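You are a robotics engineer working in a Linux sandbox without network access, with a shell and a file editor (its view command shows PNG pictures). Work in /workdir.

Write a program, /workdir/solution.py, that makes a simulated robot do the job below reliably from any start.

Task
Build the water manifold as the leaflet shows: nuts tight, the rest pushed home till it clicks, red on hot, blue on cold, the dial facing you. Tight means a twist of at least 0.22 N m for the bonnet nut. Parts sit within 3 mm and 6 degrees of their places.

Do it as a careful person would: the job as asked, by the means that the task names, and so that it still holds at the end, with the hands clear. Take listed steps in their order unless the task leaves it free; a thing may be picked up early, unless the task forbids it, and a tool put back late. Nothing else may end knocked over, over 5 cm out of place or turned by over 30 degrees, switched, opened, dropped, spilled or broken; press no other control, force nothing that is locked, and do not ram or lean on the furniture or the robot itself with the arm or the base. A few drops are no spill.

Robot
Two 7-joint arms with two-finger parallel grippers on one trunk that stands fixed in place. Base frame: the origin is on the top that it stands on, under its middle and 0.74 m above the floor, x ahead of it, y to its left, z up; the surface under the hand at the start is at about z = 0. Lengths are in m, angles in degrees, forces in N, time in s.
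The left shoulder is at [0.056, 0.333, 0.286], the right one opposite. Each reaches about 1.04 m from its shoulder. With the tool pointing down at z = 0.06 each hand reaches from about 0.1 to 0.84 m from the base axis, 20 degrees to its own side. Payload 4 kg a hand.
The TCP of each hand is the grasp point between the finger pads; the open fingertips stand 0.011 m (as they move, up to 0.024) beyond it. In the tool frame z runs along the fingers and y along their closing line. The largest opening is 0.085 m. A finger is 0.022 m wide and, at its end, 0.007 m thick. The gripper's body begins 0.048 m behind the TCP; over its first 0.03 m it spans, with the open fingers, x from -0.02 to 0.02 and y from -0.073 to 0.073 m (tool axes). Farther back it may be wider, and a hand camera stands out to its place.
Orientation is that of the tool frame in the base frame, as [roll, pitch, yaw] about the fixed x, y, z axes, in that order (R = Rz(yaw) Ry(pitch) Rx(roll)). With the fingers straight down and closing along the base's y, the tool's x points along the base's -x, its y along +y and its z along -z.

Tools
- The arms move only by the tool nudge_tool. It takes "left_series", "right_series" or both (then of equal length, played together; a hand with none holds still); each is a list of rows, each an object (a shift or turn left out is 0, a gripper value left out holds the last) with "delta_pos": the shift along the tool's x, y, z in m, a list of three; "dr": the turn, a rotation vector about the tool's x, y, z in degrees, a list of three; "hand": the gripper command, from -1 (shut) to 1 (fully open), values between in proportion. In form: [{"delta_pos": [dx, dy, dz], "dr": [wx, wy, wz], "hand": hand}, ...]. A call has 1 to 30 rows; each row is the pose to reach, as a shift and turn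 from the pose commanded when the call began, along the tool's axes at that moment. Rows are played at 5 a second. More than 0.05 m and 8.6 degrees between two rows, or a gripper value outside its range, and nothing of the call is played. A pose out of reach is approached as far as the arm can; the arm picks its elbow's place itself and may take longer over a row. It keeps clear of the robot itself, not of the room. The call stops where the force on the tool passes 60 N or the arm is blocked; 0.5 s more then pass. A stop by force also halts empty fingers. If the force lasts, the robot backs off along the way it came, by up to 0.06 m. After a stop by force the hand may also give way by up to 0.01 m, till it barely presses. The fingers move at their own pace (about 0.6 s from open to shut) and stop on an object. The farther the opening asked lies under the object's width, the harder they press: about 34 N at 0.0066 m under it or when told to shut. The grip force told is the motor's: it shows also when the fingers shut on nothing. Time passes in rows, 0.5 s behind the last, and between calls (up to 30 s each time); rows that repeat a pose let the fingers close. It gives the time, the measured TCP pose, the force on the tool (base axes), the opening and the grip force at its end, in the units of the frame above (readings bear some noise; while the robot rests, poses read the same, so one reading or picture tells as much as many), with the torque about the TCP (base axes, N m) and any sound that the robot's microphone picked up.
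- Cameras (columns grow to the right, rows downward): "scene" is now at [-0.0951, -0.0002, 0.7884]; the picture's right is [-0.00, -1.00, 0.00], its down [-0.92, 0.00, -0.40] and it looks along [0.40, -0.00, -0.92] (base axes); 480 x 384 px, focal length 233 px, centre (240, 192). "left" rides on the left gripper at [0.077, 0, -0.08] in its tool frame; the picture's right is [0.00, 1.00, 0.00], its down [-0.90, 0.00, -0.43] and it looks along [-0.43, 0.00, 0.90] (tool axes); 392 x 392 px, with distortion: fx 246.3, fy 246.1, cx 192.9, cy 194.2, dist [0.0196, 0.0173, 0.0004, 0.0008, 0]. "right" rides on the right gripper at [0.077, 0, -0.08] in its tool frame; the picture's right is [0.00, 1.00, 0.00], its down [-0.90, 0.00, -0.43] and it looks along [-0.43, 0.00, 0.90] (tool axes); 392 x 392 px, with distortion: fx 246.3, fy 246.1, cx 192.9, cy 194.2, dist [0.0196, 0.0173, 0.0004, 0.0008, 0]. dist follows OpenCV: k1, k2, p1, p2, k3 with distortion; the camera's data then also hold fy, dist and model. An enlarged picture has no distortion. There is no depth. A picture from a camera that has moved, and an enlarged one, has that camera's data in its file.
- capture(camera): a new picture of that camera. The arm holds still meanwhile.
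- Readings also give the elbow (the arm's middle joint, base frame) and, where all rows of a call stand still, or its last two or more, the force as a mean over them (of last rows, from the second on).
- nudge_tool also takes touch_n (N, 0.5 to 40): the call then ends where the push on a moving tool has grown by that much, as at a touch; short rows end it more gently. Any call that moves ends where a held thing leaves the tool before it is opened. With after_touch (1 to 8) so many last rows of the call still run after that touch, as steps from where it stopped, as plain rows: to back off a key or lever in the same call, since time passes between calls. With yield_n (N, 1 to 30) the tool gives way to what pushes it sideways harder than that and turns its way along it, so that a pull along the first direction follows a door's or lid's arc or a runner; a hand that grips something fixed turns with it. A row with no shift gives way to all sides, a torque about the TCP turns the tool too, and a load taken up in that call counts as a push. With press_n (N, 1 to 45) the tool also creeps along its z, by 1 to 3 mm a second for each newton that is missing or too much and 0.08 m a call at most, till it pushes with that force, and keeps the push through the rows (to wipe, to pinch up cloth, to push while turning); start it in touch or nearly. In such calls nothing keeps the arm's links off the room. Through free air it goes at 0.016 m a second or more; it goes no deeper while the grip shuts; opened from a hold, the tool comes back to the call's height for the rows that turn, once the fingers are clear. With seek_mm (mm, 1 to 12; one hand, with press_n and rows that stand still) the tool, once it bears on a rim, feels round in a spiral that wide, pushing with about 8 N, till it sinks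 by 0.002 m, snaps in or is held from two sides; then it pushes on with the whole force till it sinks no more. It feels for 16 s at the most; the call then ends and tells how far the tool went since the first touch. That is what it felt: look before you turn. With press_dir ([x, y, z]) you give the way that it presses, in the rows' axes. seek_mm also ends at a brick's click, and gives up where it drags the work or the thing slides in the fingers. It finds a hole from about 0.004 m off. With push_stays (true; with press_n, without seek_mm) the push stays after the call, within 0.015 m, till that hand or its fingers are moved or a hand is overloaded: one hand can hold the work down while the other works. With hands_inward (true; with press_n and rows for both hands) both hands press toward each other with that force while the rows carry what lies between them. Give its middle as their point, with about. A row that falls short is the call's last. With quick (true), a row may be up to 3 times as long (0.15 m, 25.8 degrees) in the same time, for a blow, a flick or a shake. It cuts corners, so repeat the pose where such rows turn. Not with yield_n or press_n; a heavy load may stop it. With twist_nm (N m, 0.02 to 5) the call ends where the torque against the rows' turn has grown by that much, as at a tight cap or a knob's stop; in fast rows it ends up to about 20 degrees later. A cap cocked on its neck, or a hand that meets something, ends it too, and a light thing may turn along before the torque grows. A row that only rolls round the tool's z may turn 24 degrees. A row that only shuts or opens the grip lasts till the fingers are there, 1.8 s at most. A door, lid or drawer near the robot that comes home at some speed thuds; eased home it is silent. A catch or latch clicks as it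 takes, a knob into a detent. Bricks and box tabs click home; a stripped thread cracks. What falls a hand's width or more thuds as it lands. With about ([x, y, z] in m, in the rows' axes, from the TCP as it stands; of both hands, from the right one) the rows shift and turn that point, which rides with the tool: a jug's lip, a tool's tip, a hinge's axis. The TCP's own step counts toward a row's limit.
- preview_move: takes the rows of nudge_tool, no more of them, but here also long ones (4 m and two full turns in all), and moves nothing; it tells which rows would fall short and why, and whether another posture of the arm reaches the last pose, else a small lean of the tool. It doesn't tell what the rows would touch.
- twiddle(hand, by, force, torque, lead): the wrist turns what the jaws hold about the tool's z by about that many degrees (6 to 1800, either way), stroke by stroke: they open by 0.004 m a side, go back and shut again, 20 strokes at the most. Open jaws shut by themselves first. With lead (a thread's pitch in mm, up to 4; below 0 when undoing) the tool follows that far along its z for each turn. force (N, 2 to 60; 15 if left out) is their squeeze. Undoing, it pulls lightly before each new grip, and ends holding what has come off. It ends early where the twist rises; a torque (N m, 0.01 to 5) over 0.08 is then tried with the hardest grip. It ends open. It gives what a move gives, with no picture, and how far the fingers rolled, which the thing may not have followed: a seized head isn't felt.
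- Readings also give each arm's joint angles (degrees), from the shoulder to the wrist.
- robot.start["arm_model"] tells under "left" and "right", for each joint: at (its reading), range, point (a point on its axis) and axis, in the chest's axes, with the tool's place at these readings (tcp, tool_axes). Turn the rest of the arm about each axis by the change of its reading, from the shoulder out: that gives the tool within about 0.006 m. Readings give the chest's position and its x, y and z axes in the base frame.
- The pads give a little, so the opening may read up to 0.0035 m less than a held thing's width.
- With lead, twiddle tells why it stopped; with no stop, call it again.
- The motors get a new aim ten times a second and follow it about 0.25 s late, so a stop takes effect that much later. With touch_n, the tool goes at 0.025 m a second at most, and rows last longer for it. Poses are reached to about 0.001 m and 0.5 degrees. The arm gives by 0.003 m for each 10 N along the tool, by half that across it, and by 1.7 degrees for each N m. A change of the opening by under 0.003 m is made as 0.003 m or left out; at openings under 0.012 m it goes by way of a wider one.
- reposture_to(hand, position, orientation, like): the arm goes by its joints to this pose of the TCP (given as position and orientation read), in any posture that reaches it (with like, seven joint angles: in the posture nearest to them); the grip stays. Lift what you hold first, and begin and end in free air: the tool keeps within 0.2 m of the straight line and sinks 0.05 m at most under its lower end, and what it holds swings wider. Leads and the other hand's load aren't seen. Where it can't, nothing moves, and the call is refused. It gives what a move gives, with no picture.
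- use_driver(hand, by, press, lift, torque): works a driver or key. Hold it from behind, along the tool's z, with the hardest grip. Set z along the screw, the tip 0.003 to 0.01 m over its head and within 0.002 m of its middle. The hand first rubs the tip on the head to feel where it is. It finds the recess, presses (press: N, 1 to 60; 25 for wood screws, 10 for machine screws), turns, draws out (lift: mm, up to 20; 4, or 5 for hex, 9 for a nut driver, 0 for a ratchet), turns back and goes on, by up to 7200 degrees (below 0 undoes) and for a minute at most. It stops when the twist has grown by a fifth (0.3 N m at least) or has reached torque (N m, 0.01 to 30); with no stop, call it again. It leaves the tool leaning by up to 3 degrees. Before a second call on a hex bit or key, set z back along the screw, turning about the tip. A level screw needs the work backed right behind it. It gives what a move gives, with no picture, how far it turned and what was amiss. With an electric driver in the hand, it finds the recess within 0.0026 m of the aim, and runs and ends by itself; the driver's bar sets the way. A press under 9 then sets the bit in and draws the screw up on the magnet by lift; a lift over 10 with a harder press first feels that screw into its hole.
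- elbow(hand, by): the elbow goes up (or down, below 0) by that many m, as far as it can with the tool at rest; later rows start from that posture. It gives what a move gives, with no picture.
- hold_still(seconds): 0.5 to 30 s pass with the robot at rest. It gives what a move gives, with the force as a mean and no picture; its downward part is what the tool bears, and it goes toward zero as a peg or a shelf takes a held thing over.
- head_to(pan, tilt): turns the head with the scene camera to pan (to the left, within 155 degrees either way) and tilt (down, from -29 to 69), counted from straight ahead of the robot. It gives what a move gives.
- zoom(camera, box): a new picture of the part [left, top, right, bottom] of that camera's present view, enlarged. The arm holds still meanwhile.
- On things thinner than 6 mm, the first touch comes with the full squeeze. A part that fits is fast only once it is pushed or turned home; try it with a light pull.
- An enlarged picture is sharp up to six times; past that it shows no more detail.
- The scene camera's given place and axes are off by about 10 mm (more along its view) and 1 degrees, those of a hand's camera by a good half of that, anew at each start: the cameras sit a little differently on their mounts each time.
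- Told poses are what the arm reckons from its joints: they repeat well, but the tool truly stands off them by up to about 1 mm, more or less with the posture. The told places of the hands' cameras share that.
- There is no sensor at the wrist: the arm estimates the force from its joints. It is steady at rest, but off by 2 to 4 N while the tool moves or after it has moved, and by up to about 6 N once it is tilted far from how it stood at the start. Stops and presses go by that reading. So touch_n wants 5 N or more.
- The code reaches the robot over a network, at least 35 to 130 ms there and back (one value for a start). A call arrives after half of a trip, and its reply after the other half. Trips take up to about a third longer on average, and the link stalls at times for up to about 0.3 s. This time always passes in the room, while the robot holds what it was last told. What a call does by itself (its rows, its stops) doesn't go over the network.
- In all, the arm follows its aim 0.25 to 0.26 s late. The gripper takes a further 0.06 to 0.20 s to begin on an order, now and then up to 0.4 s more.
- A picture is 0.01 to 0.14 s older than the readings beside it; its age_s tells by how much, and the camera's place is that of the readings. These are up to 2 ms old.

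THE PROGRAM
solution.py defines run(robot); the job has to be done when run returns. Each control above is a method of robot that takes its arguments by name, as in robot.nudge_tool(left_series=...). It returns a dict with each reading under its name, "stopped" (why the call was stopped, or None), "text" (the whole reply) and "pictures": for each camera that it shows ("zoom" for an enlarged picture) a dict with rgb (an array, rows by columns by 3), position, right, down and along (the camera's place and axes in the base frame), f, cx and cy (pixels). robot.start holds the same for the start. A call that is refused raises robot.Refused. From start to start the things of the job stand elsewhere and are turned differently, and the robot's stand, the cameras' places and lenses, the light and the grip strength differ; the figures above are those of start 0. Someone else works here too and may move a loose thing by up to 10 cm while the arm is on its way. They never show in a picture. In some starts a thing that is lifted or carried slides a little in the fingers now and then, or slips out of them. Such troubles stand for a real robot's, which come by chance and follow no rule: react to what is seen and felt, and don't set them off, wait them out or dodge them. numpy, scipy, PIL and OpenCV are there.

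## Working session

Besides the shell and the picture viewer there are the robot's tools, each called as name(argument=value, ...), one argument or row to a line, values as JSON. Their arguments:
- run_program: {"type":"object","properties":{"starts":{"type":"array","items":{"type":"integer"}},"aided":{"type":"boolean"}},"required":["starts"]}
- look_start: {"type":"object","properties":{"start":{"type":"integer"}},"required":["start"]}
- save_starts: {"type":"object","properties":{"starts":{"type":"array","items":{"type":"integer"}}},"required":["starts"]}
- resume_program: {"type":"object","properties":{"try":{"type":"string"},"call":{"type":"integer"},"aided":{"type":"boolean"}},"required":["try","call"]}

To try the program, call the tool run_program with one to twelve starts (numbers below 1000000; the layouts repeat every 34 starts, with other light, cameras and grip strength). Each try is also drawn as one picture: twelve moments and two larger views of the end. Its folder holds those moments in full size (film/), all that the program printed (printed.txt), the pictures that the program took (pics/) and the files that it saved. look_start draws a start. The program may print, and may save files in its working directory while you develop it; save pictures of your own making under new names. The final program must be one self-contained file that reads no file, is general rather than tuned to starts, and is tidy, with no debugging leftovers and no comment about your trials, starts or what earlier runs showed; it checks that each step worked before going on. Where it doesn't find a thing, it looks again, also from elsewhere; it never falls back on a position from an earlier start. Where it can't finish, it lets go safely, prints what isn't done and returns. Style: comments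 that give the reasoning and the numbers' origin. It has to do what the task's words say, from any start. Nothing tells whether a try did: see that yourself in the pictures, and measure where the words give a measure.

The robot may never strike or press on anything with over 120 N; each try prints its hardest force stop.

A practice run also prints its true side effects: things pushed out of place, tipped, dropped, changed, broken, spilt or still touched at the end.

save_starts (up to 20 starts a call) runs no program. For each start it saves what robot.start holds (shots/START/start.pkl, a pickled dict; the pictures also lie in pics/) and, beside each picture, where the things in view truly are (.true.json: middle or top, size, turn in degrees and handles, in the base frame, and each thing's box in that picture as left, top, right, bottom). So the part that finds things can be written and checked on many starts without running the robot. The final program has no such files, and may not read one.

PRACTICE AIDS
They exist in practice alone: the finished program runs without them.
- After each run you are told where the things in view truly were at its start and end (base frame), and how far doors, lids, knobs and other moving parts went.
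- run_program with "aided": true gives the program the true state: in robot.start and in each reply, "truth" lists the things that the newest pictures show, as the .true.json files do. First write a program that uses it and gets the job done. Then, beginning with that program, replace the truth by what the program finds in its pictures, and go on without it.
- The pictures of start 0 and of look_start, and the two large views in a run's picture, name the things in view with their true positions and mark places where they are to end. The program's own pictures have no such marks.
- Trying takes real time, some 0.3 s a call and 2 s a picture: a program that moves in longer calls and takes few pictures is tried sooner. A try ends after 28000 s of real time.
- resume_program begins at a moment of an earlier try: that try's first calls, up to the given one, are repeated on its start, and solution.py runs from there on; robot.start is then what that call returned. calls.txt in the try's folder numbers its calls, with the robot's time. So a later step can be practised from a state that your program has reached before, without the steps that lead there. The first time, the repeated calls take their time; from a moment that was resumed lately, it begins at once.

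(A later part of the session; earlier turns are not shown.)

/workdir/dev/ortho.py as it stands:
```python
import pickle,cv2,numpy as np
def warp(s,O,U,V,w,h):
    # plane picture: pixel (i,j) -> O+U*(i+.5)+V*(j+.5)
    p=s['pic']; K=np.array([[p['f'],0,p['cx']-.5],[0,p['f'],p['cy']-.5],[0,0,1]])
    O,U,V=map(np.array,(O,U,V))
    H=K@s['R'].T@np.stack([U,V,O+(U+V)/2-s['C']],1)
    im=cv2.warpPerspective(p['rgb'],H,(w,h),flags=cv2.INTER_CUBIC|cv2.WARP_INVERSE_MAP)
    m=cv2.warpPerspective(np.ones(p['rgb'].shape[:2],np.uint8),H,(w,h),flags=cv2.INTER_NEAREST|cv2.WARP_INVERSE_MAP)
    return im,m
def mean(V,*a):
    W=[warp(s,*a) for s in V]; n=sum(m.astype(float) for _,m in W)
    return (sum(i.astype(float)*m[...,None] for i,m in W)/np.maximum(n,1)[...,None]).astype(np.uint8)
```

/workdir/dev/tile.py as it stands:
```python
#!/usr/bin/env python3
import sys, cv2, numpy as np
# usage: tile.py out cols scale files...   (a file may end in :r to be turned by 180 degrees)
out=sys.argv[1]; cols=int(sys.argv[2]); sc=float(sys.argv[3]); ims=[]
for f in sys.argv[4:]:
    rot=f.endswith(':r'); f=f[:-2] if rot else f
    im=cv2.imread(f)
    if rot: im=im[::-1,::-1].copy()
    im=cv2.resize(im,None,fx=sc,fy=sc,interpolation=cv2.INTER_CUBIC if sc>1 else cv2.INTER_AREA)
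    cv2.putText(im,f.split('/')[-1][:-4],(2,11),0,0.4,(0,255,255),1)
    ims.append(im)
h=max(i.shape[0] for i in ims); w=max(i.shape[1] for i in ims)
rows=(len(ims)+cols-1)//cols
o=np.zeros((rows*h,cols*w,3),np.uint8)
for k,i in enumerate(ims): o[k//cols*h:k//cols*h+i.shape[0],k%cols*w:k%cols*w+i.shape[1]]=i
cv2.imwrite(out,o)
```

```bash
cd /workdir; cat src/1_geometry.py src/2_kit.py
```

```text
"""Builds the water manifold as its leaflet shows.

The leaflet's order is: cartridges, bonnet nuts, valve wheels, pipe stubs, hammer arresters, gauge.
The program finds the manifold and calibrates its cameras on it. Then it takes each part through
one cycle: look, plan, grasp, measure the part in the fingers, put it in, make it fast, check it.

Unless said otherwise, places are in the bench frame: its origin is on the bench top under the
middle of the manifold, x points to the back of the board, y to the hot end, z up. Poses are 4 x 4
matrices, lengths are in m and angles in degrees. The tables of dimensions are in mm.
"""
import itertools
import math

import cv2
import numpy as np
from scipy import ndimage
from scipy.optimize import least_squares
from scipy.spatial.transform import Rotation

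MM = 0.001
X, Y, Z = np.eye(3)


class Setback(Exception):
    """A step did not work out; the caller looks again and tries anew."""


# ------------------------------------------------------------------------------------------------
# Geometry
# ------------------------------------------------------------------------------------------------

def norm(v):
    return np.linalg.norm(v, axis=-1)


def unit(v):
    return v / np.maximum(norm(v), 1e-12)[..., None]


def frame(rotation=np.eye(3), position=(0, 0, 0)):
    pose = np.eye(4)
    pose[:3, :3], pose[:3, 3] = rotation, position
    return pose


def shift(offset):
    return frame(position=offset)


def turn(axis, degrees):
    return frame(Rotation.from_rotvec(np.asarray(axis) * degrees, degrees=True).as_matrix())


def small_move(six):
    """The pose made of a shift (first three numbers) and a rotation vector in degrees."""
    return frame(cv2.Rodrigues(np.radians(np.asarray(six[3:], float)))[0], six[:3])


def about(point, move):
    """The same move, with its rotation taken about a point."""
    return shift(point) @ move @ shift(-np.asarray(point))


def inverse(pose):
    return frame(pose[:3, :3].T, -pose[:3, :3].T @ pose[:3, 3])


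def apply(pose, points):
    """Points carried by one pose, or by each of a stack of poses."""
    if pose.ndim == 2:
        return points @ pose[:3, :3].T + pose[:3, 3]
    return points @ pose[:, :3, :3].transpose(0, 2, 1) + pose[:, None, :3, 3]


def rotation_between(a, b):
    """The rotation vector (degrees, in the axes of pose a) that leads from pose a to pose b."""
    return Rotation.from_matrix(a[:3, :3].T @ b[:3, :3]).as_rotvec(degrees=True)


def angle_between(u, v):
    return math.degrees(math.acos(np.clip(unit(u) @ unit(v), -1, 1)))


def align(u, v):
    """The least rotation that takes direction u to direction v."""
    axis = np.cross(u, v)
    if norm(axis) < 1e-9:
        axis = np.cross(u, (0.36, 0.48, 0.8))
    return turn(unit(axis), angle_between(u, v))


def between(a, b, share):
    """The pose that share of the way from a to b."""
    turned = a @ small_move([0, 0, 0, *(rotation_between(a, b) * share)])
    return frame(turned[:3, :3], a[:3, 3] + (b[:3, 3] - a[:3, 3]) * share)


def box(x, y, z, pose=np.eye(4)):
    """A solid box from its three ranges in mm."""
    low, high = np.sort(np.array([x, y, z], float).T * MM, axis=0)
    return pose @ shift((low + high) / 2), (high - low) / 2, False


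def rod(a, b, radius):
    """A solid cylinder from its two ends and radius in mm."""
    a, b = np.array(a, float) * MM, np.array(b, float) * MM
    half = np.array([radius * MM, radius * MM, norm(b - a) / 2])
    return shift((a + b) / 2) @ align(Z, b - a), half, True


def moved(pose, solids):
    return [(pose @ place, half, is_round) for place, half, is_round in solids]


def distance(solids, points, within=0.1):
    """Signed distance from each point to the nearest solid, cut off at `within`."""
    flat = points.reshape(-1, 3).astype(np.float32)
    nearest = np.full(len(flat), within, np.float32)
    low, high = flat.min(0) - within, flat.max(0) + within
    for pose, half, is_round in solids:
        extent = abs(pose[:3, :3]) @ half
        if (pose[:3, 3] + extent < low).any() or (pose[:3, 3] - extent > high).any():
            continue
        x, y, z = abs(pose[:3, :3].T.astype(np.float32) @ (flat - np.float32(pose[:3, 3])).T)
        a, b, c = np.float32(half)
        over = (np.hypot(x, y) - a, z - c) if is_round else (x - a, y - b, z - c)
        outside = np.sqrt(sum(np.maximum(o, 0) ** 2 for o in over))
        nearest = np.minimum(nearest, outside + np.minimum(np.maximum.reduce(over), 0))
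    return nearest.reshape(points.shape[:-1])


def hidden(solids, eye, points, skin=0.7 * MM):
    """Which points have a solid between them and the eye. Each solid is shrunk by `skin`, so that
    it doesn't hide its own surface."""
    blocked = np.zeros(len(points), bool)
    for pose, half, is_round in solids:
        half = half - skin
        start = (eye - pose[:3, 3]) @ pose[:3, :3]
        way = (points - eye) @ pose[:3, :3] + 1e-12
        first, second = (-half - start) / way, (half - start) / way
        enter, leave = np.minimum(first, second), np.maximum(first, second)
        if is_round:
            a, b = (way[:, :2] ** 2).sum(1), way[:, :2] @ start[:2]
            square = b * b - a * (start[:2] @ start[:2] - half[0] ** 2)
            root = np.sqrt(np.maximum(square, 0))
            enter[:, 0], leave[:, 0] = (-b - root) / a, (-b + root) / a
        blocked |= np.maximum(enter.max(1), 0) < np.minimum(leave.min(1), 1)
    return blocked


# ------------------------------------------------------------------------------------------------
# The kit. All its dimensions were measured in calibrated, enlarged pictures.
# ------------------------------------------------------------------------------------------------

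MATERIALS = RED, BLUE, COPPER, BRASS, PALE, DARK, WOOD, ANY = range(8)

VALVES = ((134.7, RED), (67.9, RED), (-67.9, BLUE), (-134.7, BLUE))  # y, and hot or cold
ARRESTER_SOCKETS, GAUGE_SOCKET = (199.6, -199.6), -2.95              # y
CLIPS = ((162, RED), (101, RED), (-33, BLUE), (-162, BLUE))          # y
BOARD_X, BOARD_Y, BOARD_TOP = (-74.2, 49.5), (-243.8, 243.8), 18
BLOCK_X, BLOCK_Y, BLOCK_TOP = (-37, 87), (292, 416), 21              # one each side
PIPE_Z, NECK_TOP, SOCKET_TOP, PORT_FACE = 45.6, 85, 79.6, -46.3
BENCH_X, BENCH_Y = (-460, 350), (-600, 600)


def fixture_solids():
    """Everything that is screwed to the bench."""
    solids = [box(BOARD_X, BOARD_Y, (-5, BOARD_TOP)), rod((0, -232, PIPE_Z), (0, 232, PIPE_Z), 16.5)]
    solids += [box((-25, 25), (y - 8, y + 8), (0, 44)) for y, _ in CLIPS]
    solids += [rod((0, y - 8, PIPE_Z), (0, y + 8, PIPE_Z), 19) for y, _ in CLIPS]
    for y, _ in VALVES:
        solids += [rod((0, y, PIPE_Z), (0, y, 73), 16.5), rod((0, y, 70), (0, y, NECK_TOP), 15),
                   rod((0, y, PIPE_Z), (PORT_FACE, y, PIPE_Z), 13.2)]
    solids += [rod((0, y, PIPE_Z), (0, y, SOCKET_TOP), 12.8) for y in (*ARRESTER_SOCKETS, GAUGE_SOCKET)]
    for side in (1, -1):
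        solids.append(box(BLOCK_X, np.multiply(BLOCK_Y, side), (-5, BLOCK_TOP)))
        for x in (-107, -167):  # the stubs' cradles: two rails with a peg each side of a stub
            solids.append(box((x - 6, x + 6), (180 * side, 268 * side), (-5, 8)))
            solids += [box((x - 6, x + 6), (y * side - 1.5, y * side + 1.5), (0, 15))
                       for y in (190.5, 213.5, 234.5, 257.5)]
    return solids


FIXTURES = fixture_solids()
# The leaflet leans back 34 degrees on a stand. The bench is in a corner: one wall is behind it and
# one at its cold end. These are drawn about 10 mm too near, since they are only to be kept clear of.
LEAFLET = [box((0, 20), (-205, 225), (-20, 350), shift((0.122, 0, 0)) @ turn(Y, 34)),
           box((200, 370), (-190, 210), (0, 120))]
WALLS = [box((360, 900), (-900, 1500), (-500, 2000)), box((-1500, 900), (-1200, -615), (-500, 2000))]
BENCH = [box((-1500, 900), (-900, 900), (-300, 0))]


def circle(pose, radius, z, count):
    """Points and tangents of a circle about a pose's z axis (mm)."""
    a = (np.arange(count) + 0.5) * 2 * np.pi / count
    outward = np.stack([np.cos(a), np.sin(a), 0 * a], 1)
    return apply(pose, (outward * radius + Z * z) * MM), np.cross(Z, outward) @ pose[:3, :3].T


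def line(a, b, count):
    """Points and tangents of a line (mm)."""
    a, b = np.array(a, float) * MM, np.array(b, float) * MM
    return a + ((np.arange(count) + 0.5) / count)[:, None] * (b - a), np.tile(unit(b - a), (count, 1))


def rectangle(x, y, z, spacing):
    corners = np.array([(x[0], y[0], z), (x[1], y[0], z), (x[1], y[1], z), (x[0], y[1], z)], float)
    return [line(a, b, max(2, int(norm(b - a) / spacing)))
            for a, b in zip(corners, np.roll(corners, 1, 0))]


def gather(curves):
    """Joins ((points, tangents), material) entries into three arrays."""
    return (np.vstack([c[0] for c, _ in curves]), np.vstack([c[1] for c, _ in curves]),
            np.concatenate([np.full(len(c[0]), material) for c, material in curves]))


class BenchModel:
    """The sharp edges and the colours of the fixtures, on which the cameras are calibrated."""
    solids = FIXTURES
    centre = np.zeros(3)

    def __init__(self):
        curves = [(side, WOOD) for side in rectangle(BOARD_X, BOARD_Y, BOARD_TOP, 12)]
        patches = []
        for y, colour in VALVES:
            curves += [(side, colour)
                       for side in rectangle((-69.8, -57.3), (y - 28.8, y + 28.8), BOARD_TOP + 0.2, 5)]
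            curves.append((circle(shift(Y * y * MM), 10.5, 83.2, 20), BRASS))
            port = shift(np.array([0, y, PIPE_Z]) * MM) @ turn(Y, 90)
            curves.append((circle(port, 8.5, -44.3, 16), colour))
            patches += [((x, y + dy, BOARD_TOP), colour) for x in (-68, -59) for dy in range(-24, 25, 8)]
            patches += [((x, y, 58), BRASS) for x in (-40, -30, -20)]
        for y in (*ARRESTER_SOCKETS, GAUGE_SOCKET):
            curves.append((circle(shift(Y * y * MM), 8.0, 78.2, 28), ANY))
        for y, colour in CLIPS:
            patches += [((x, y + dy, 62), colour) for x in (-10, -3, 3, 10) for dy in (-4, 4)]
        patches += [((x, y, BOARD_TOP), WOOD) for x in (-68, -50) for y in (-235, -190, -20, 20, 190, 235)]
        for side in (1, -1):
            curves += [(edge, WOOD)
                       for edge in rectangle(BLOCK_X, np.multiply(BLOCK_Y, side), BLOCK_TOP, 12)]
            patches += [((x, y * side, BLOCK_TOP), WOOD) for x in (-28, 25, 78) for y in (301, 354, 407)]
        points, tangents, materials = gather(curves)
        self.outline = points, tangents, materials
        self.patches = np.array([p for p, _ in patches]) * MM, np.array([m for _, m in patches])
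        # The bores are not part of the solids, so their rims are tested for sight a little higher up.
        self.lookouts = points + np.where(points[:, 2:] > 70 * MM, Z * 2.5 * MM, 0)
        self.lookouts[abs(points[:, 2] - PIPE_Z * MM) < 10 * MM] -= X * 2.5 * MM

    def edges(self, eye):
        seen = ~hidden(self.solids, eye, self.lookouts)
        return tuple(a[seen] for a in self.outline)


class Kind:
    """One kind of loose part, made of cylinders. Its z runs from the end that goes in first.

    A body is (pose of its axis, cylinders, rings, faces): cylinders are (from z, to z, radius,
    material), rings are circular edges (z, radius, material), and faces are flat coloured rings
    (z, radius, material, which way it faces).
    """

    def __init__(self, name, family, count, bodies, rests):
        self.name, self.family, self.count, self.bodies = name, family, count, bodies
        self.solids = [solid for pose, cylinders, _, _ in bodies for z0, z1, radius, _ in cylinders
                       for solid in moved(pose, [rod(Z * z0, Z * z1, radius)])]
        self.rings = gather([(circle(pose, radius, z, int(14 + 1.6 * radius)), material)
                             for pose, _, rings, _ in bodies for z, radius, material in rings])
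        skin, hull = [], []
        for pose, cylinders, _, faces in bodies:
            for z0, z1, radius, material in cylinders:
                for z in np.linspace(z0 + 2, z1 - 2, 2 + int((z1 - z0) / 9)):
                    points, tangents = circle(pose, radius, z, int(5 + 0.6 * radius))
                    skin.append(((points, np.cross(tangents, pose[:3, 2])), material))
                hull += [circle(pose, radius, z, int(4 + 0.8 * radius))[0]
                         for z in np.linspace(z0, z1, 2 + int((z1 - z0) / 12))]
            for z, radius, material, way in faces:
                points = circle(pose, radius, z, int(2 + radius))[0]
                skin.append(((points, np.tile(pose[:3, 2] * way, (len(points), 1))), material))
        self.skin = gather(skin)  # points, outward normals, materials
        self.hull = np.vstack(hull)
        self.centre = (self.hull.min(0) + self.hull.max(0)) / 2
        self.radius = norm(self.hull - self.centre).max()
        # The ways it can rest on a level surface, with its centre over the origin.
        self.rests = {}
        for rest, (rotation, height) in rests.items():
            self.rests[rest] = shift(Z * height * MM) @ rotation @ shift(-self.centre)

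    def edges(self, eye):
        """The edges that an eye at this place (in the part's frame) sees: rings and outlines."""
        curves = []
        for pose, cylinders, _, _ in self.bodies:
            x, y, _ = apply(inverse(pose), eye) / MM
            for z0, z1, radius, material in cylinders:
                if math.hypot(x, y) < 1.5 * radius:
                    continue
                for side in (1, -1):
                    a = math.atan2(y, x) + side * math.acos(radius / math.hypot(x, y))
                    u, v = radius * math.cos(a), radius * math.sin(a)
                    points, tangents = line((u, v, z0 + 1), (u, v, z1 - 1), max(2, int((z1 - z0) / 2.5)))
                    curves.append(((apply(pose, points), tangents @ pose[:3, :3].T), material))
        joined = [np.concatenate(pair) for pair in zip(self.rings, gather(curves))] if curves else self.rings
        seen = ~hidden(self.solids, eye, joined[0], skin=0.4 * MM)
        return tuple(a[seen] for a in joined)


def make_kinds():
    same, over, lying = np.eye(4), turn(X, 180), turn(Y, 90)
    dial = shift(Z * 62 * MM) @ turn(Y, 90)  # the gauge's dial faces along the part's x

    def wheel(name, colour):
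        return Kind(name, "wheel", 2,
                    [(same, [(0, 15.5, 19.6, colour), (15.5, 19, 16, colour)],
                      [(0, 19.4, colour), (15.5, 19.4, colour), (19.2, 6, colour)],
                      [(19, 2, PALE, 1), (19, 9.5, colour, 1), (19, 14, colour, 1),
                       (0, 11, colour, -1), (0, 16, colour, -1)])],
                    {"upright": (same, 9.5), "inverted": (over, 9.5)})

    def stub(name, colour):
        return Kind(name, "stub", 2,
                    [(same, [(0, 100, 8, colour)], [(0, 7.6, colour), (100, 7.6, colour)], [])],
                    {"cradled": (lying, 16), "lying": (lying, 8)})

    return [
        Kind("valve cartridge", "cartridge", 4,
             [(same, [(0, 24, 10, PALE), (24, 40.5, 7, BRASS), (40.5, 52, 4.5, BRASS)],
               [(0.5, 9.8, PALE), (24, 10, PALE), (24, 7, BRASS), (40.5, 6.8, BRASS), (51.6, 4, BRASS)],
               [(52, 1.5, BRASS, 1)])],
             {"upright": (same, 26), "lying": (lying, 10)}),
        Kind("bonnet nut", "nut", 4,
             [(same, [(0, 15, 18.4, ANY)], [(0, 18.4, ANY), (15, 18.2, ANY), (15, 7.5, ANY), (0, 15.3, ANY)],
               [(15, 3, DARK, 1), (15, 11, PALE, 1), (15, 15, PALE, 1), (0, 17, PALE, -1)])],
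             {"upright": (same, 7.5), "inverted": (over, 7.5)}),
        wheel("red valve wheel", RED), wheel("blue valve wheel", BLUE),
        stub("red pipe stub", RED), stub("blue pipe stub", BLUE),
        Kind("hammer arrester", "arrester", 2,
             [(same, [(0, 17, 7.5, COPPER), (17, 42.5, 13, COPPER), (42.5, 69.5, 13.1, PALE),
                      (69.5, 88, 13, COPPER), (88, 96, 8, COPPER)],
               [(0.5, 7.2, COPPER), (18.5, 12.8, COPPER), (42.5, 13.1, COPPER), (69.5, 13.1, COPPER),
                (94, 8, COPPER)], [])],
             {"lying": (lying, 13)}),
        Kind("pressure gauge", "gauge", 1,
             [(same, [(0, 16, 7.5, COPPER), (16, 28, 11, BRASS), (28, 38, 6.5, BRASS)],
               [(0.5, 7.2, COPPER), (16, 11, BRASS), (28, 11, BRASS)], []),
              (dial, [(-11, 11, 25, DARK)], [(-11, 25, ANY), (11, 25, ANY), (11, 22.5, ANY)],
               [(11, 8, PALE, 1), (11, 16, PALE, 1), (-11, 8, DARK, -1), (-11, 19, DARK, -1)])],
             {"face down": (lying, 11), "face up": (turn(Y, -90), 11)}),
    ]


KINDS = {kind.name: kind for kind in make_kinds()}
BENCH_MODEL = BenchModel()


class Part:
    """A loose part as last seen. `pixel` is the size of a pixel there: the smaller, the surer."""

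    def __init__(self, kind, pose, rest, score, pixel):
        self.kind, self.pose, self.rest, self.score, self.pixel = kind, pose, rest, score, pixel

    @property
    def centre(self):
        return apply(self.pose, self.kind.centre)

    @property
    def solids(self):
        return moved(self.pose, self.kind.solids)

    def overlaps(self, other):
        return distance(other.solids, apply(self.pose, self.kind.hull * 0.6 + self.kind.centre * 0.4)).min() < 0
```

```bash
cd /workdir; cat src/3_vision.py; cat dev/viz.py
```

```text
# ------------------------------------------------------------------------------------------------
# Vision: models are placed by their colours first and then laid exactly on a picture's edges.
# ------------------------------------------------------------------------------------------------

def step(values, middle, width):
    """A soft step from 0 to 1."""
    return np.clip((values - middle) / width + 0.5, 0, 1)


def log_colour(rgb):
    """Log brightness and two log colour ratios: shade and exposure change only the first.
    The 10 that is added keeps the grain of dark pixels small."""
    red, green, blue = np.log(cv2.GaussianBlur(np.asarray(rgb, np.float32), (0, 0), 0.7) + 10).transpose(2, 0, 1)
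    return np.dstack([(red + green + blue) / 3, red - green, green - blue])


def colour_cast(rgb):
    """The tint of a picture's greys: its commonest colour, since most of the room is grey."""
    colours = log_colour(rgb).reshape(-1, 3)[::7]
    ratios = colours[(colours[:, 0] > 3.9) & (colours[:, 0] < 5.4), 1:]
    cast = np.median(ratios, axis=0)
    for reach in (0.2, 0.1, 0.07):
        cast = np.median(ratios[norm(ratios - cast) <= max(reach, norm(ratios - cast).min())], axis=0)
    return cast


class View:
    """An enlarged (so undistorted) picture with its camera's pose and what may block its sight."""

    def __init__(self, picture, camera, cast, blockers):
        self.camera, self.blockers = camera, blockers
        self.f = picture["f"]
        self.middle = np.array([picture["cx"], picture["cy"]]) - 0.5  # pixel 0 is centred at 0.5
        self.colours = log_colour(picture["rgb"]) - np.float32([0, *cast])
        self.size = np.array(self.colours.shape[1::-1])
        light, a, b = self.colours.transpose(2, 0, 1)
        strength, hue = np.hypot(a, b), np.degrees(np.arctan2(b, a))

        def tinted(centre, width, least):
            return step(strength, least, 0.2) * step(width - abs(hue - centre), 0, 10)

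        grey = 1 - step(strength, 0.3, 0.2)
        usual = np.median(light[grey > 0.5]) if (grey > 0.5).any() else np.median(light)
        # Measured hues: red -4, blue -128, copper 43, brass 75, and wood 60 at a third of the strength.
        self.materials = np.dstack([
            tinted(-8, 27, 0.45), tinted(-128, 35, 0.35), tinted(39, 20, 0.45), tinted(79, 20, 0.5),
            grey * (0.4 + 0.6 * step(light, usual + 0.1, 0.3)),
            grey * (0.2 + 0.8 * step(-light, 0.35 - usual, 0.3)),
            step(strength, 0.17, 0.1) * step(-strength, -0.65, 0.2) * step(30 - abs(hue - 60), 0, 10),
            np.ones_like(light)]).astype(np.float32)

    @property
    def eye(self):
        return self.camera[:3, 3]

    def project(self, points, camera=None):
        camera = self.camera if camera is None else camera
        local = (points - camera[:3, 3]) @ camera[:3, :3]
        return self.middle + self.f * local[..., :2] / np.maximum(local[..., 2:], 1e-3)

    def ray(self, pixel):
        return self.camera[:3, :3] @ np.append((pixel - self.middle) / self.f, 1)

    def pixel_size(self, point):
        return norm(point - self.eye) / self.f

    def frames(self, points, border=2):
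        pixels = self.project(points)
        return ((pixels >= border) & (pixels < self.size - border)).all(-1)

    def shows(self, points, blockers=()):
        """Which points are in the picture with nothing known in front of them."""
        shown = self.frames(points)
        if shown.any():
            shown[shown] = ~hidden([*self.blockers, *blockers], self.eye, points[shown])
        return shown

    def material_at(self, pixels, materials):
        u, v = np.moveaxis(np.clip(np.rint(pixels), 0, self.size - 1).astype(int), -1, 0)
        return self.materials[v, u, materials]

    def edge_profiles(self, pixels, normals, materials, reach):
        """How much of an edge of the given material there is at each step across each model point."""
        places = np.float32(pixels[:, None] + normals[:, None] * np.arange(-reach - 3, reach + 4)[:, None])
        colours = cv2.remap(self.colours, places, None, cv2.INTER_LINEAR, borderMode=cv2.BORDER_REPLICATE)
        change = norm(colours[:, 4:-2] - colours[:, 2:-4])
        member = self.material_at(places, np.where(np.isin(materials, (PALE, DARK)), ANY, materials)[:, None])
        beside = np.maximum(member[:, :-6], member[:, 6:])
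        # Grain gives changes of about 0.04, and a clear edge 0.2 or more.
        return change ** 2 / (change ** 2 + 0.12 ** 2) * (0.25 + 0.75 * beside), change


def climb(score, spread, rounds=7, samples=250):
    """Maximises a score of many trial vectors at once, by sampling ever closer round the best.
    The score is also told what share of the first spread is left."""
    chance = np.random.default_rng(0)
    best, root = np.zeros(len(spread)), np.diag(spread)
    for k in range(rounds):
        trials = best + chance.standard_normal((samples * (3 if k == 0 else 1), len(spread))) @ root.T
        trials[0] = best
        ranked = trials[np.argsort(-score(trials, 0.6 ** k))[:20]]
        best = ranked[:3].mean(0)
        scatter = (ranked - best).T @ (ranked - best) / len(ranked)
        root = np.linalg.cholesky(0.8 * scatter + 0.1 * root @ root.T + np.diag((spread * 1e-3) ** 2))
    return best


class EdgeMatch:
    """The edges of a model at one pose, and what a view shows across each of them."""

    def __init__(self, view, model, pose, blockers):
        points, tangents, materials = model.edges(apply(inverse(pose), view.eye))
        placed = apply(pose, points)
        seen = view.shows(placed, blockers)
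        self.view, self.share_seen = view, seen.mean()
        self.points, self.materials = points[seen], materials[seen]
        self.pixels = view.project(placed[seen])
        along = view.project(placed[seen] + tangents[seen] @ pose[:3, :3].T * 1e-4) - self.pixels
        self.normals = unit(along)[:, ::-1] * (1, -1)

    def offsets(self, pose, camera=None):
        """How far each point lies across its edge when the model is at another pose (pixels)."""
        return ((self.view.project(apply(pose, self.points), camera) - self.pixels) * self.normals).sum(1)

    def profiles(self, reach):
        return self.view.edge_profiles(self.pixels, self.normals, self.materials, reach)

    def nearest(self, reach):
        """The offset of the likeliest edge at each point, to a fraction of a pixel, and its weight."""
        profile, change = self.profiles(reach + 1)
        left, middle, right = change[:, :-2], change[:, 1:-1], change[:, 2:]
        steps = np.arange(-reach, reach + 1)
        worth = profile[:, 1:-1] * (middle >= left) * (middle > right) * np.exp(-(steps / reach) ** 2)
        at = np.arange(len(worth)), worth.argmax(1)
        fraction = 0.5 * (right[at] - left[at]) / np.maximum(2 * middle[at] - left[at] - right[at], 1e-6)
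        return steps[at[1]] + np.clip(fraction, -0.5, 0.5), profile[:, 1:-1][at] * (worth[at] > 0)


def fit_edges(views, model, pose, freedoms, blockers=(), passes=(1.0, 0.3)):
    """Moves a model until its edges lie on those of the views.

    Each freedom is a small move (shift and turn about the model's centre, in bench axes) as large
    as the doubt in that direction. Returns the pose, the share of the visible edges that are
    confirmed, and the share of the edges that are visible.
    """
    freedoms = np.array(freedoms, float)

    def displaced(amounts):
        return about(apply(pose, model.centre), small_move(amounts @ freedoms)) @ pose

    def linearise(amounts):
        matches = [EdgeMatch(view, model, displaced(amounts), blockers) for view in views]
        matches = [m for m in matches if len(m.points) >= 8]
        nudged = [displaced(amounts + 0.01 * e) for e in np.eye(len(freedoms))]
        return matches, [np.stack([m.offsets(p) * 100 for p in nudged], 1) for m in matches]

    amounts = np.zeros(len(freedoms))
    for share in passes:  # a search over all edges together cannot lock on to single wrong ones
        matches, slopes = linearise(amounts)
        if not matches:
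            return pose, 0.0, 0.0
        slope = np.vstack(slopes)
        doubt = share * np.percentile(norm(slope), 80)
        reach = int(np.clip(2.5 * doubt, 4, 110))
        profile = np.vstack([m.profiles(reach)[0] for m in matches])
        profile -= 0.5 * profile.mean(1, keepdims=True)
        rows = np.arange(len(profile))

        def score(trials, left):
            smooth = ndimage.gaussian_filter1d(profile, max(0.8, 0.25 * doubt * left), axis=1)
            at = np.clip(np.rint(trials @ slope.T) + reach, 0, 2 * reach).astype(int)
            return smooth[rows, at].mean(1) - 0.002 * ((amounts + trials) ** 2).sum(1)

        amounts = amounts + climb(score, np.full(len(freedoms), share))
    for reach in (4, 3, 2):
        matches, slopes = linearise(amounts)
        if not matches:
            return pose, 0.0, 0.0
        slope = np.vstack(slopes)
        offset, weight = map(np.concatenate, zip(*(m.nearest(reach) for m in matches)))
        change = np.zeros(len(freedoms))
        for _ in range(4):
            trust = weight / (1 + (offset - slope @ change) ** 2)
            change = np.linalg.solve(slope.T * trust @ slope + 2 * np.eye(len(freedoms)),
                                     slope.T @ (trust * offset) - 2 * amounts)
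        amounts = amounts + change
    # An edge is confirmed within 0.6 mm, which is how well the models fit, or within a pixel.
    pose, confirmed = displaced(amounts), []
    for match in matches:
        near = max(1, round(0.6 * MM / match.view.pixel_size(apply(pose, model.centre))))
        confirmed.append(EdgeMatch(match.view, model, pose, blockers).profiles(near)[0].max(1))
    return pose, float(np.concatenate(confirmed).mean()), max(m.share_seen for m in matches)


def freedoms(shifts=(), turns=(), length=0.0, degrees=0.0):
    """Shifts along and turns about the given directions, for fit_edges."""
    return ([[*(np.asarray(d) * length), 0, 0, 0] for d in shifts]
            + [[0, 0, 0, *(np.asarray(d) * degrees)] for d in turns])


def level_poses(trials):
    """Poses from rows of x, y and a turn about z."""
    cos, sin = np.cos(np.radians(trials[:, 2])), np.sin(np.radians(trials[:, 2]))
    poses = np.tile(np.eye(4), (len(trials), 1, 1))
    poses[:, 0, 0], poses[:, 0, 1], poses[:, 1, 0], poses[:, 1, 1] = cos, -sin, sin, cos
    poses[:, :2, 3] = trials[:, :2]
    return poses


def match_bench_colours(view, guesses, spread):
    """The level pose of the fixtures, near one of the guesses, that suits the colours best."""
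    points, materials = BENCH_MODEL.patches

    def score(trials, blur):
        soft = cv2.GaussianBlur(view.materials, (0, 0), max(0.5, blur / view.pixel_size(where)))
        total = []
        for chunk in np.array_split(trials, 1 + len(trials) // 3000):
            pixels = np.rint(view.project(apply(level_poses(chunk), points))).astype(int)
            inside = ((pixels >= 0) & (pixels < view.size)).all(-1)
            u, v = np.moveaxis(np.clip(pixels, 0, view.size - 1), -1, 0)
            total.append(np.where(inside, soft[v, u, materials], 0.15).mean(1))
        return np.concatenate(total)

    where = np.append(guesses[:, :2].mean(0), 0)
    results = []
    for guess in guesses[np.argsort(-score(guesses, 0.6 * spread[0]))[:4]]:
        best = guess + climb(lambda t, left: score(guess + t, 0.5 * spread[0] * left), np.array(spread))
        results.append((score(best[None], 0)[0], level_poses(best[None])[0]))
    return max(results, key=lambda r: r[0])


import sys; sys.path.insert(0,'/workdir/dev')
import numpy as np, cv2, pickle, time
from core import *
np.set_printoptions(precision=4,suppress=True,linewidth=200)
def overlay(rgb,view,items,scale=2,crop=None,blockers=()):
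    im=cv2.resize(np.asarray(rgb),None,fx=scale,fy=scale,interpolation=cv2.INTER_CUBIC)
    for model,pose in items:
        m=EdgeMatch(view,model,pose,blockers)
        for u in m.pixels: cv2.circle(im,tuple(int(round(v)) for v in ((u+.5)*scale-.5)),1,(0,255,0),-1)
    return im
def stack(rows,f='/tmp/a.png'):
    R=[]
    for r in rows:
        h=max(i.shape[0] for i in r); R.append(np.hstack([np.pad(i,((0,h-i.shape[0]),(0,4),(0,0))) for i in r]))
    w=max(i.shape[1] for i in R); cv2.imwrite(f,np.vstack([np.pad(i,((0,4),(0,w-i.shape[1]),(0,0))) for i in R])[:,:,::-1])
def tiles(ims,cols,f='/tmp/a.png'): stack([ims[i:i+cols] for i in range(0,len(ims),cols)],f)
```

```bash
cd /workdir; cat dev/base.py dev/sweep.py dev/ba.py dev/show.py; ls shots shots/0 shots/0/pics; ls runs/*/
```

```text
import numpy as np, cv2, math, pickle
from scipy.spatial.transform import Rotation as Rot
np.set_printoptions(precision=4,suppress=True,linewidth=200)
def rpy2R(o): return Rot.from_euler('xyz', o, degrees=True).as_matrix()
def Rz(a): return Rot.from_euler('z', a, degrees=True).as_matrix()
def Ry(a): return Rot.from_euler('y', a, degrees=True).as_matrix()
def Rx(a): return Rot.from_euler('x', a, degrees=True).as_matrix()
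def down(yaw=0.0, tilt=0.0): return Rz(yaw) @ Ry(tilt) @ np.diag([-1.,1,-1])
CAM=np.array([0.077,0,-0.08]); AL=np.array([-0.4291,0,0.9033])
L1,L2,L3=0.4208,0.3143,0.3095
def tip(g): return 0.011+math.sqrt(0.0575**2-(g/2-0.0055)**2)-0.044
def hv(g): return float(np.clip(g/0.085*2-1,-1,1))
def zyz(R):
    return np.degrees(np.stack([np.arctan2(R[...,1,2],R[...,0,2]),np.arccos(np.clip(R[...,2,2],-1,1)),np.arctan2(R[...,2,1],-R[...,2,0])],-1))
def ik(h,p,R):
    sg=1 if h=='left' else -1
    S=np.array([0.06,sg*0.33,0.286]); W=np.array(p)-L3*R[:,2]; d=np.linalg.norm(W-S); n=(W-S)/d
    c=(d*d-L1*L1-L2*L2)/(2*L1*L2)
    if abs(c)>1: return None
    q4=math.degrees(math.acos(c)); up=np.array([0,0,1.])-n[2]*n; up/=np.linalg.norm(up); sd=np.cross(n,up)
    a=(d*d+L1*L1-L2*L2)/(2*d); r=math.sqrt(L1*L1-a*a); best=None
    for psi in range(-70,71,5):
        E=S+a*n+r*(math.cos(math.radians(psi))*up+math.sin(math.radians(psi))*sd)
        u=(E-S)/L1; f=(W-E)/L2; x=f-(f@u)*u; x/=np.linalg.norm(x); R3=np.stack([x,np.cross(u,x),u],1)
        A=zyz(R3); B=zyz((R3@Ry(q4)).T@R@np.diag([-1.,-1,1]))
        if abs(A[2])>90: A=np.array([(A[0]+360)%360-180,-A[1],(A[2]+360)%360-180])
        q=np.array([-sg*A[0],A[1],sg*A[2],q4,sg*B[0],B[1],sg*B[2]])
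        m=min((np.array([175,126,175,145,175,117,175])-abs(q)).min(),15)
        sc=m-abs(psi)/10
        if best is None or sc>best[0]: best=(sc,q,m)
    return best[1] if best[2]>0 else None
class X:
    shots=[]
    def __init__(s, robot): s.r=robot; s.last=robot.start
    def pose(s,h): return np.array(s.last[h+'_position']), rpy2R(s.last[h+'_orientation'])
    def say(s,h,tag=''):
        l=s.last; known=('clock','left_','right_','chest','head','left j','right j','stops so')
        print(tag,'t',l['clock'],'p',l[h+'_position'],l[h+'_orientation'],'F',l[h+'_force'],'T',l[h+'_wrist_torque'],'gap',l[h+'_finger_gap'],l[h+'_gripper_force'],'|',' / '.join(t for t in l['text'].split('\n') if not t.startswith(known)))
    def rows(s,h,p,R,hand=None,step=0.045,ang=8):
        p0,R0=s.pose(h)
        d=R0.T@(np.array(p)-p0); w=Rot.from_matrix(R0.T@R).as_rotvec(degrees=True)
        n=max(1,int(np.ceil(max(np.linalg.norm(d)/step,np.linalg.norm(w)/ang))))
        out=[]
        for i in range(1,n+1):
            row={'delta_pos':(d*i/n).tolist(),'dr':(w*i/n).tolist()}
            if hand is not None: row['hand']=hand
            out.append(row)
        return out
    def nudge(s,h,rows,**kw):
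        s.last=s.r.nudge_tool(**{h+'_series':rows},**kw); return s.last
    def go(s,h,p,R=None,hand=None,step=0.045,hold=2,**kw):
        if R is None: R=s.pose(h)[1]
        rows=s.rows(h,p,R,hand,step); rows+=[rows[-1]]*hold
        s.nudge(h,rows[:30],**kw)
        if len(rows)>30+hold: return s.go(h,p,R,hand,step,hold,**kw)
        return s.last
    def rel(s,h,d,**kw): return s.go(h,s.pose(h)[0]+d,**kw)
    def grip(s,h,v): return s.nudge(h,[{'hand':v}]*2)
    def post(s,h,p,R):
        q=ik(h,p,R)
        s.last=s.r.reposture_to(hand=h,position=[float(v) for v in p],orientation=Rot.from_matrix(R).as_euler('xyz',degrees=True).tolist(),like=q.tolist())
        print('post',q.round(),s.last[h+'_joint angles'],s.last['clock'],(s.pose(h)[0]-p)*1000)
    def view(s,P,dist,yaw=0,tilt=0):
        R=down(yaw,tilt); return np.array(P)-R@AL*dist-R@CAM,R
    def at(s,h,P,size,name=''):
        p,R=s.pose(h); d=R.T@(np.array(P)-p)-CAM; z=d@AL
        if h=='left': d=d+[0,0.0076,0]
        else: d=d-[0,0.006,0]
        u=193+246*d[1]/z; v=194+246*(d@[-0.9033,0,-0.4291])/z; w=max(33,246*size/z/2)
        u,v=np.clip([u,v],w,392-w)
        return s.zoom(h,[u-w,v-w,u+w,v+w],name)
    def zoom(s,h,box,name=''):
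        r=s.r.zoom(camera=h,box=[float(b) for b in box]); pic=r['pictures']['zoom']
        s.shots.append(dict(name=name,cam=h,pic=pic,read={k:v for k,v in s.last.items() if k not in('pictures','text','arm_model')},truth=r.get('truth')))
        s.dump(); return r
    def dump(s,f='shots.pkl'): pickle.dump(s.shots,open(f,'wb'))
    def watch(s,h,P,dist=0.3,tilt=-45,yaws=(-90,-75,-60,-45,-30,-105,-120)):
        for y in yaws:
            p,R=s.view(P,dist,y,tilt)
            if ik(h,p,R) is not None:
                try: s.post(h,p,R); print('watch',y); return
                except s.r.Refused as e: print(e)
        print('no watch pose')
import sys; sys.path.insert(0,'/workdir/dev')
from ortho import *
from scipy.optimize import minimize
from scipy.ndimage import map_coordinates
np.set_printoptions(precision=4,suppress=True,linewidth=200)
def pr(s,P):
    d=(P-s['C'])@s['R']; p=s['pic']; return np.stack([p['cx']+p['f']*d[...,0]/d[...,2]-.5,p['cy']+p['f']*d[...,1]/d[...,2]-.5],-1)
def samp(s,P):
    uv=pr(s,P).astype(np.float32); im=s.setdefault('f32',s['pic']['rgb'].astype(np.float32))
    return cv2.remap(im,uv[...,0],uv[...,1],cv2.INTER_CUBIC,borderValue=(np.nan,)*3)
def ring(V,c,ax,r,w=0.0003,mincos=0.5):
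    ax=np.array(ax,float); u=np.cross(ax,[0.1,0.9,0.3]); u/=np.linalg.norm(u); v=np.cross(ax,u)
    a=np.linspace(0,2*np.pi,64,endpoint=False); D=np.cos(a)[:,None]*u+np.sin(a)[:,None]*v
    U=[s for s in V if (abs(pr(s,np.array(c))-196)<170).all() and (s['C']-c)@ax/np.linalg.norm(s['C']-c)>mincos]
    def f(x):
        x=x/1000; t=0
        for s in U:
            q=samp(s,x[:3]+D[None]*np.array([x[3]-w,x[3]+w])[:,None,None]); t+=np.nanmean(np.sqrt(np.linalg.norm(q[1]-q[0],axis=-1)+3))
        return -t/len(U)
    best=None
    for k in range(8):
        x0=np.r_[c,r]*1000+np.random.randn(4)*[.7,.7,1.2,.4]*(k>0)
        o=minimize(f,x0,method='Nelder-Mead',options=dict(initial_simplex=x0+np.vstack([np.zeros(4),np.eye(4)*.6]),xatol=.02,fatol=.001))
        if best is None or o.fun<best.fun: best=o
    return best.x.round(2),round(-best.fun,2),len(U)
if __name__=='__main__':
    V,e=pickle.load(open('/tmp/cal.pkl','rb'))
    for y in (0.244,0.0425,-0.1535):
        for r in (0.008,0.012): print('cream',ring(V,np.array([0.3745,y,0.079]),[0,0,1],r))
    for y in (0.179,0.113,-0.022,-0.089):
        for r in (0.0105,0.015): print('valve',ring(V,np.array([0.3745,y,0.085]),[0,0,1],r))
    for x,y in ((0.4125,0.277),(0.3135,0.277),(0.4125,-0.187),(0.3135,-0.187)): print('screw',ring(V,np.array([x,y,0.0185]),[0,0,1],0.0035))
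    for y in (0.179,0.113,-0.022,-0.089):
        for r in (0.008,0.012): print('stub',ring(V,np.array([0.337,y,0.052]),[-1,0,0],r,mincos=0.3))
from ba import camR
from scipy.spatial.transform import Rotation as Rot
def load(f,e=None):
    if e is None: e=pickle.load(open('/tmp/cal.pkl','rb'))[1]
    S=pickle.load(open(f,'rb'))
    for s in S:
        k=e[int(s['cam']=='left')]*(s['cam']!='scene'); R0=camR(s['pic']); s['R']=R0@Rot.from_rotvec(k[3:]).as_matrix(); s['C']=s['pic']['position']+R0@k[:3]
    return S
def grid(V,O,U,W,u0,u1,v0,v1,ppm,step=10,gain=1):
    """plane picture with mm ticks: u along U, v along W"""
    O,U,W=(np.array(a,float) for a in (O,U,W)); w=int((u1-u0)*ppm); h=int((v1-v0)*ppm)
    im=mean(V,O+(U*u0+W*v0)/1000,U/ppm/1000,W/ppm/1000,w,h); im=np.clip(im*float(gain),0,255).astype(np.uint8)
    for u in range(-(-u0//step)*step,u1,step):
        for v in range(-(-v0//step)*step,v1,step): cv2.circle(im,(int((u-u0)*ppm),int((v-v0)*ppm)),1,(0,255,0),-1)
        cv2.putText(im,str(u),(int((u-u0)*ppm)-6,10),0,0.33,(255,255,0))
    for v in range(-(-v0//step)*step,v1,step): cv2.putText(im,str(v),(0,int((v-v0)*ppm)+3),0,0.33,(255,255,0))
    return im
def stack(rows,f='/tmp/a.png'):
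    R=[]
    for r in rows:
        h=max(i.shape[0] for i in r); R.append(np.hstack([np.pad(i,((0,h-i.shape[0]),(0,4),(0,0))) for i in r]))
    w=max(i.shape[1] for i in R); cv2.imwrite(f,np.vstack([np.pad(i,((0,4),(0,w-i.shape[1]),(0,0))) for i in R])[:,:,::-1])
import pickle,cv2,numpy as np,sys
from scipy.optimize import least_squares
from scipy.spatial.transform import Rotation as Rot
np.set_printoptions(precision=4,suppress=True,linewidth=200)
def camR(p): 
    R=np.stack([p['right'],p['down'],p['along']],1); u,s,v=np.linalg.svd(R); return u@v
def calibrate(S,free=True):
    sift=cv2.SIFT_create(contrastThreshold=0.02); F=[]
    for s in S:
        g=cv2.cvtColor(s['pic']['rgb'],cv2.COLOR_RGB2GRAY); g=cv2.resize(g,None,fx=2,fy=2,interpolation=cv2.INTER_CUBIC)
        k,d=sift.detectAndCompute(g,None); p=s['pic']
        uv=(np.array([q.pt for q in k])-0.25+0.5)/2   # pixel-edge coordinates
        F.append((np.c_[(uv[:,0]-p['cx'])/p['f'],(uv[:,1]-p['cy'])/p['f'],np.ones(len(uv))],d))
    bf=cv2.BFMatcher(); I=[];J=[];A=[];B=[]
    for i in range(len(S)):
        for j in range(i):
            for m,n in bf.knnMatch(F[i][1],F[j][1],k=2):
                if m.distance<0.7*n.distance: I.append(i);J.append(j);A.append(F[i][0][m.queryIdx]);B.append(F[j][0][m.trainIdx])
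    I,J,A,B=map(np.array,(I,J,A,B))
    R0=np.array([camR(s['pic']) for s in S]); C0=np.array([s['pic']['position'] for s in S]); H=np.array([s['cam']=='left' for s in S]).astype(int)
    n=len(S)
    def cams(x):
        e=x[:12].reshape(2,6)[H]; v=x[12:].reshape(n,6) if len(x)>12 else np.zeros((n,6))
        R=R0@Rot.from_rotvec(e[:,3:]+v[:,3:]).as_matrix(); C=C0+np.einsum('nij,nj->ni',R0,e[:,:3]+v[:,:3]); return R,C
    def geo(x):
        R,C=cams(x); a=np.einsum('nij,nj->ni',R[I],A); b=np.einsum('nij,nj->ni',R[J],B)
        nn=np.cross(a,b); L=np.linalg.norm(nn,axis=1); t=C[J]-C[I]
        ta=np.einsum('ni,ni->n',np.cross(t,b),nn)/L**2
        return np.einsum('ni,ni->n',t,nn)/L*0.28/np.maximum(np.sqrt(abs(ta*np.einsum('ni,ni->n',np.cross(t,a),nn)/L**2)),0.1), C[I]+a*ta[:,None], L
    x=np.zeros(12); d,P,L=geo(x)
    ok=(abs(d)<0.015)&(P[:,2]>-0.03)&(P[:,2]<0.12)&(L>0.08); I,J,A,B=I[ok],J[ok],A[ok],B[ok]
    for sc in (0.003,0.001,0.0004):
        x=least_squares(lambda x:geo(x)[0]/sc,x,loss='cauchy',x_scale=0.001).x
    d=geo(x)[0]; print(len(d),np.median(abs(d))*1000,(abs(d)<0.001).mean()); print(x.reshape(2,6)*[1e3,1e3,1e3,57.3,57.3,57.3])
    if free:
        ok=(abs(d)<0.0015)&(np.random.rand(len(d))<0.4); I,J,A,B=I[ok],J[ok],A[ok],B[ok]
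        x=np.r_[x,np.zeros(6*n)]; w=np.tile([1/0.0004]*3+[1/0.001]*3,n)
        x=least_squares(lambda x:np.r_[geo(x)[0]/0.0003,x[12:]*w],x,loss='soft_l1',x_scale=0.001).x
        d=geo(x)[0]; print(len(d),np.median(abs(d))*1000); print(x[:12].reshape(2,6)*[1e3,1e3,1e3,57.3,57.3,57.3]); print('view sd',x[12:].reshape(n,6).std(0)*[1e3,1e3,1e3,57.3,57.3,57.3])
    R,C=cams(x)
    for s,r,c in zip(S,R,C): s['R']=r; s['C']=c
    d,P,L=geo(x); print(np.histogram(P[:,2]*1000,np.arange(-5,26,1))[0])
    return x[:12].reshape(2,6)
if __name__=='__main__':
    S=pickle.load(open(sys.argv[1],'rb'))
    V=[s for s in S if s['cam']!='scene' and s['name']!='fing']
    e=calibrate(V); pickle.dump((V,e),open('/tmp/cal.pkl','wb'))
#!/usr/bin/env python3
import pickle,cv2,sys,os,glob,subprocess
R=sorted(glob.glob('/workdir/runs/*/shots.pkl'))[-1]
S=pickle.load(open(R,'rb')); fs=[]
idx=[int(a) for a in sys.argv[3:]] or range(len(S))
for i in idx:
    s=S[i]; f=f"/tmp/s/{i:02d}_{s['name']}.png"; cv2.imwrite(f,s['pic']['rgb'][:,:,::-1]); fs.append(f+(':r' if s['cam']!='scene' else ''))
subprocess.run(['/workdir/dev/tile.py','/tmp/a.png',sys.argv[1],sys.argv[2]]+fs)
shots:
0
1
10
11
12
13
14
15
16
2
3
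4
5
6
7
8
9

shots/0:
pics
start.pkl

shots/0/pics:
000_left.json
000_left.png
000_left.true.json
000_right.json
000_right.png
000_right.true.json
000_scene.json
000_scene.png
000_scene.true.json
runs/002_start1/:
pics

runs/003_start0/:
calls.txt
film
film.png
pics
printed.txt
solution.py

runs/004_start0/:
calls.txt
film
film.png
pics
printed.txt
shots.pkl
solution.py

runs/005_start0/:
calls.txt
film
film.png
pics
printed.txt
shots.pkl
solution.py

runs/006_start0/:
calls.txt
film
film.png
pics
printed.txt
shots.pkl
solution.py

runs/007_start0/:
calls.txt
film
film.png
pics
printed.txt
shots.pkl
solution.py

runs/008_start0/:
calls.txt
film
film.png
pics
printed.txt
shots.pkl
solution.py

runs/009_start0/:
calls.txt
film
film.png
pics
printed.txt
shots.pkl
solution.py

runs/010_start0/:
calls.txt
film
film.png
pics
printed.txt
shots.pkl
solution.py

runs/011_start0/:
calls.txt
film
film.png
pics
printed.txt
shots.pkl
solution.py

runs/012_start0/:
calls.txt
film
film.png
pics
printed.txt
shots.pkl
solution.py

runs/013_start0/:
calls.txt
film
film.png
pics
printed.txt
shots.pkl
solution.py

runs/014_start0/:
calls.txt
film
film.png
pics
printed.txt
shots.pkl
solution.py

runs/015_start0/:
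calls.txt
film
film.png
pics
printed.txt
shots.pkl
solution.py
```

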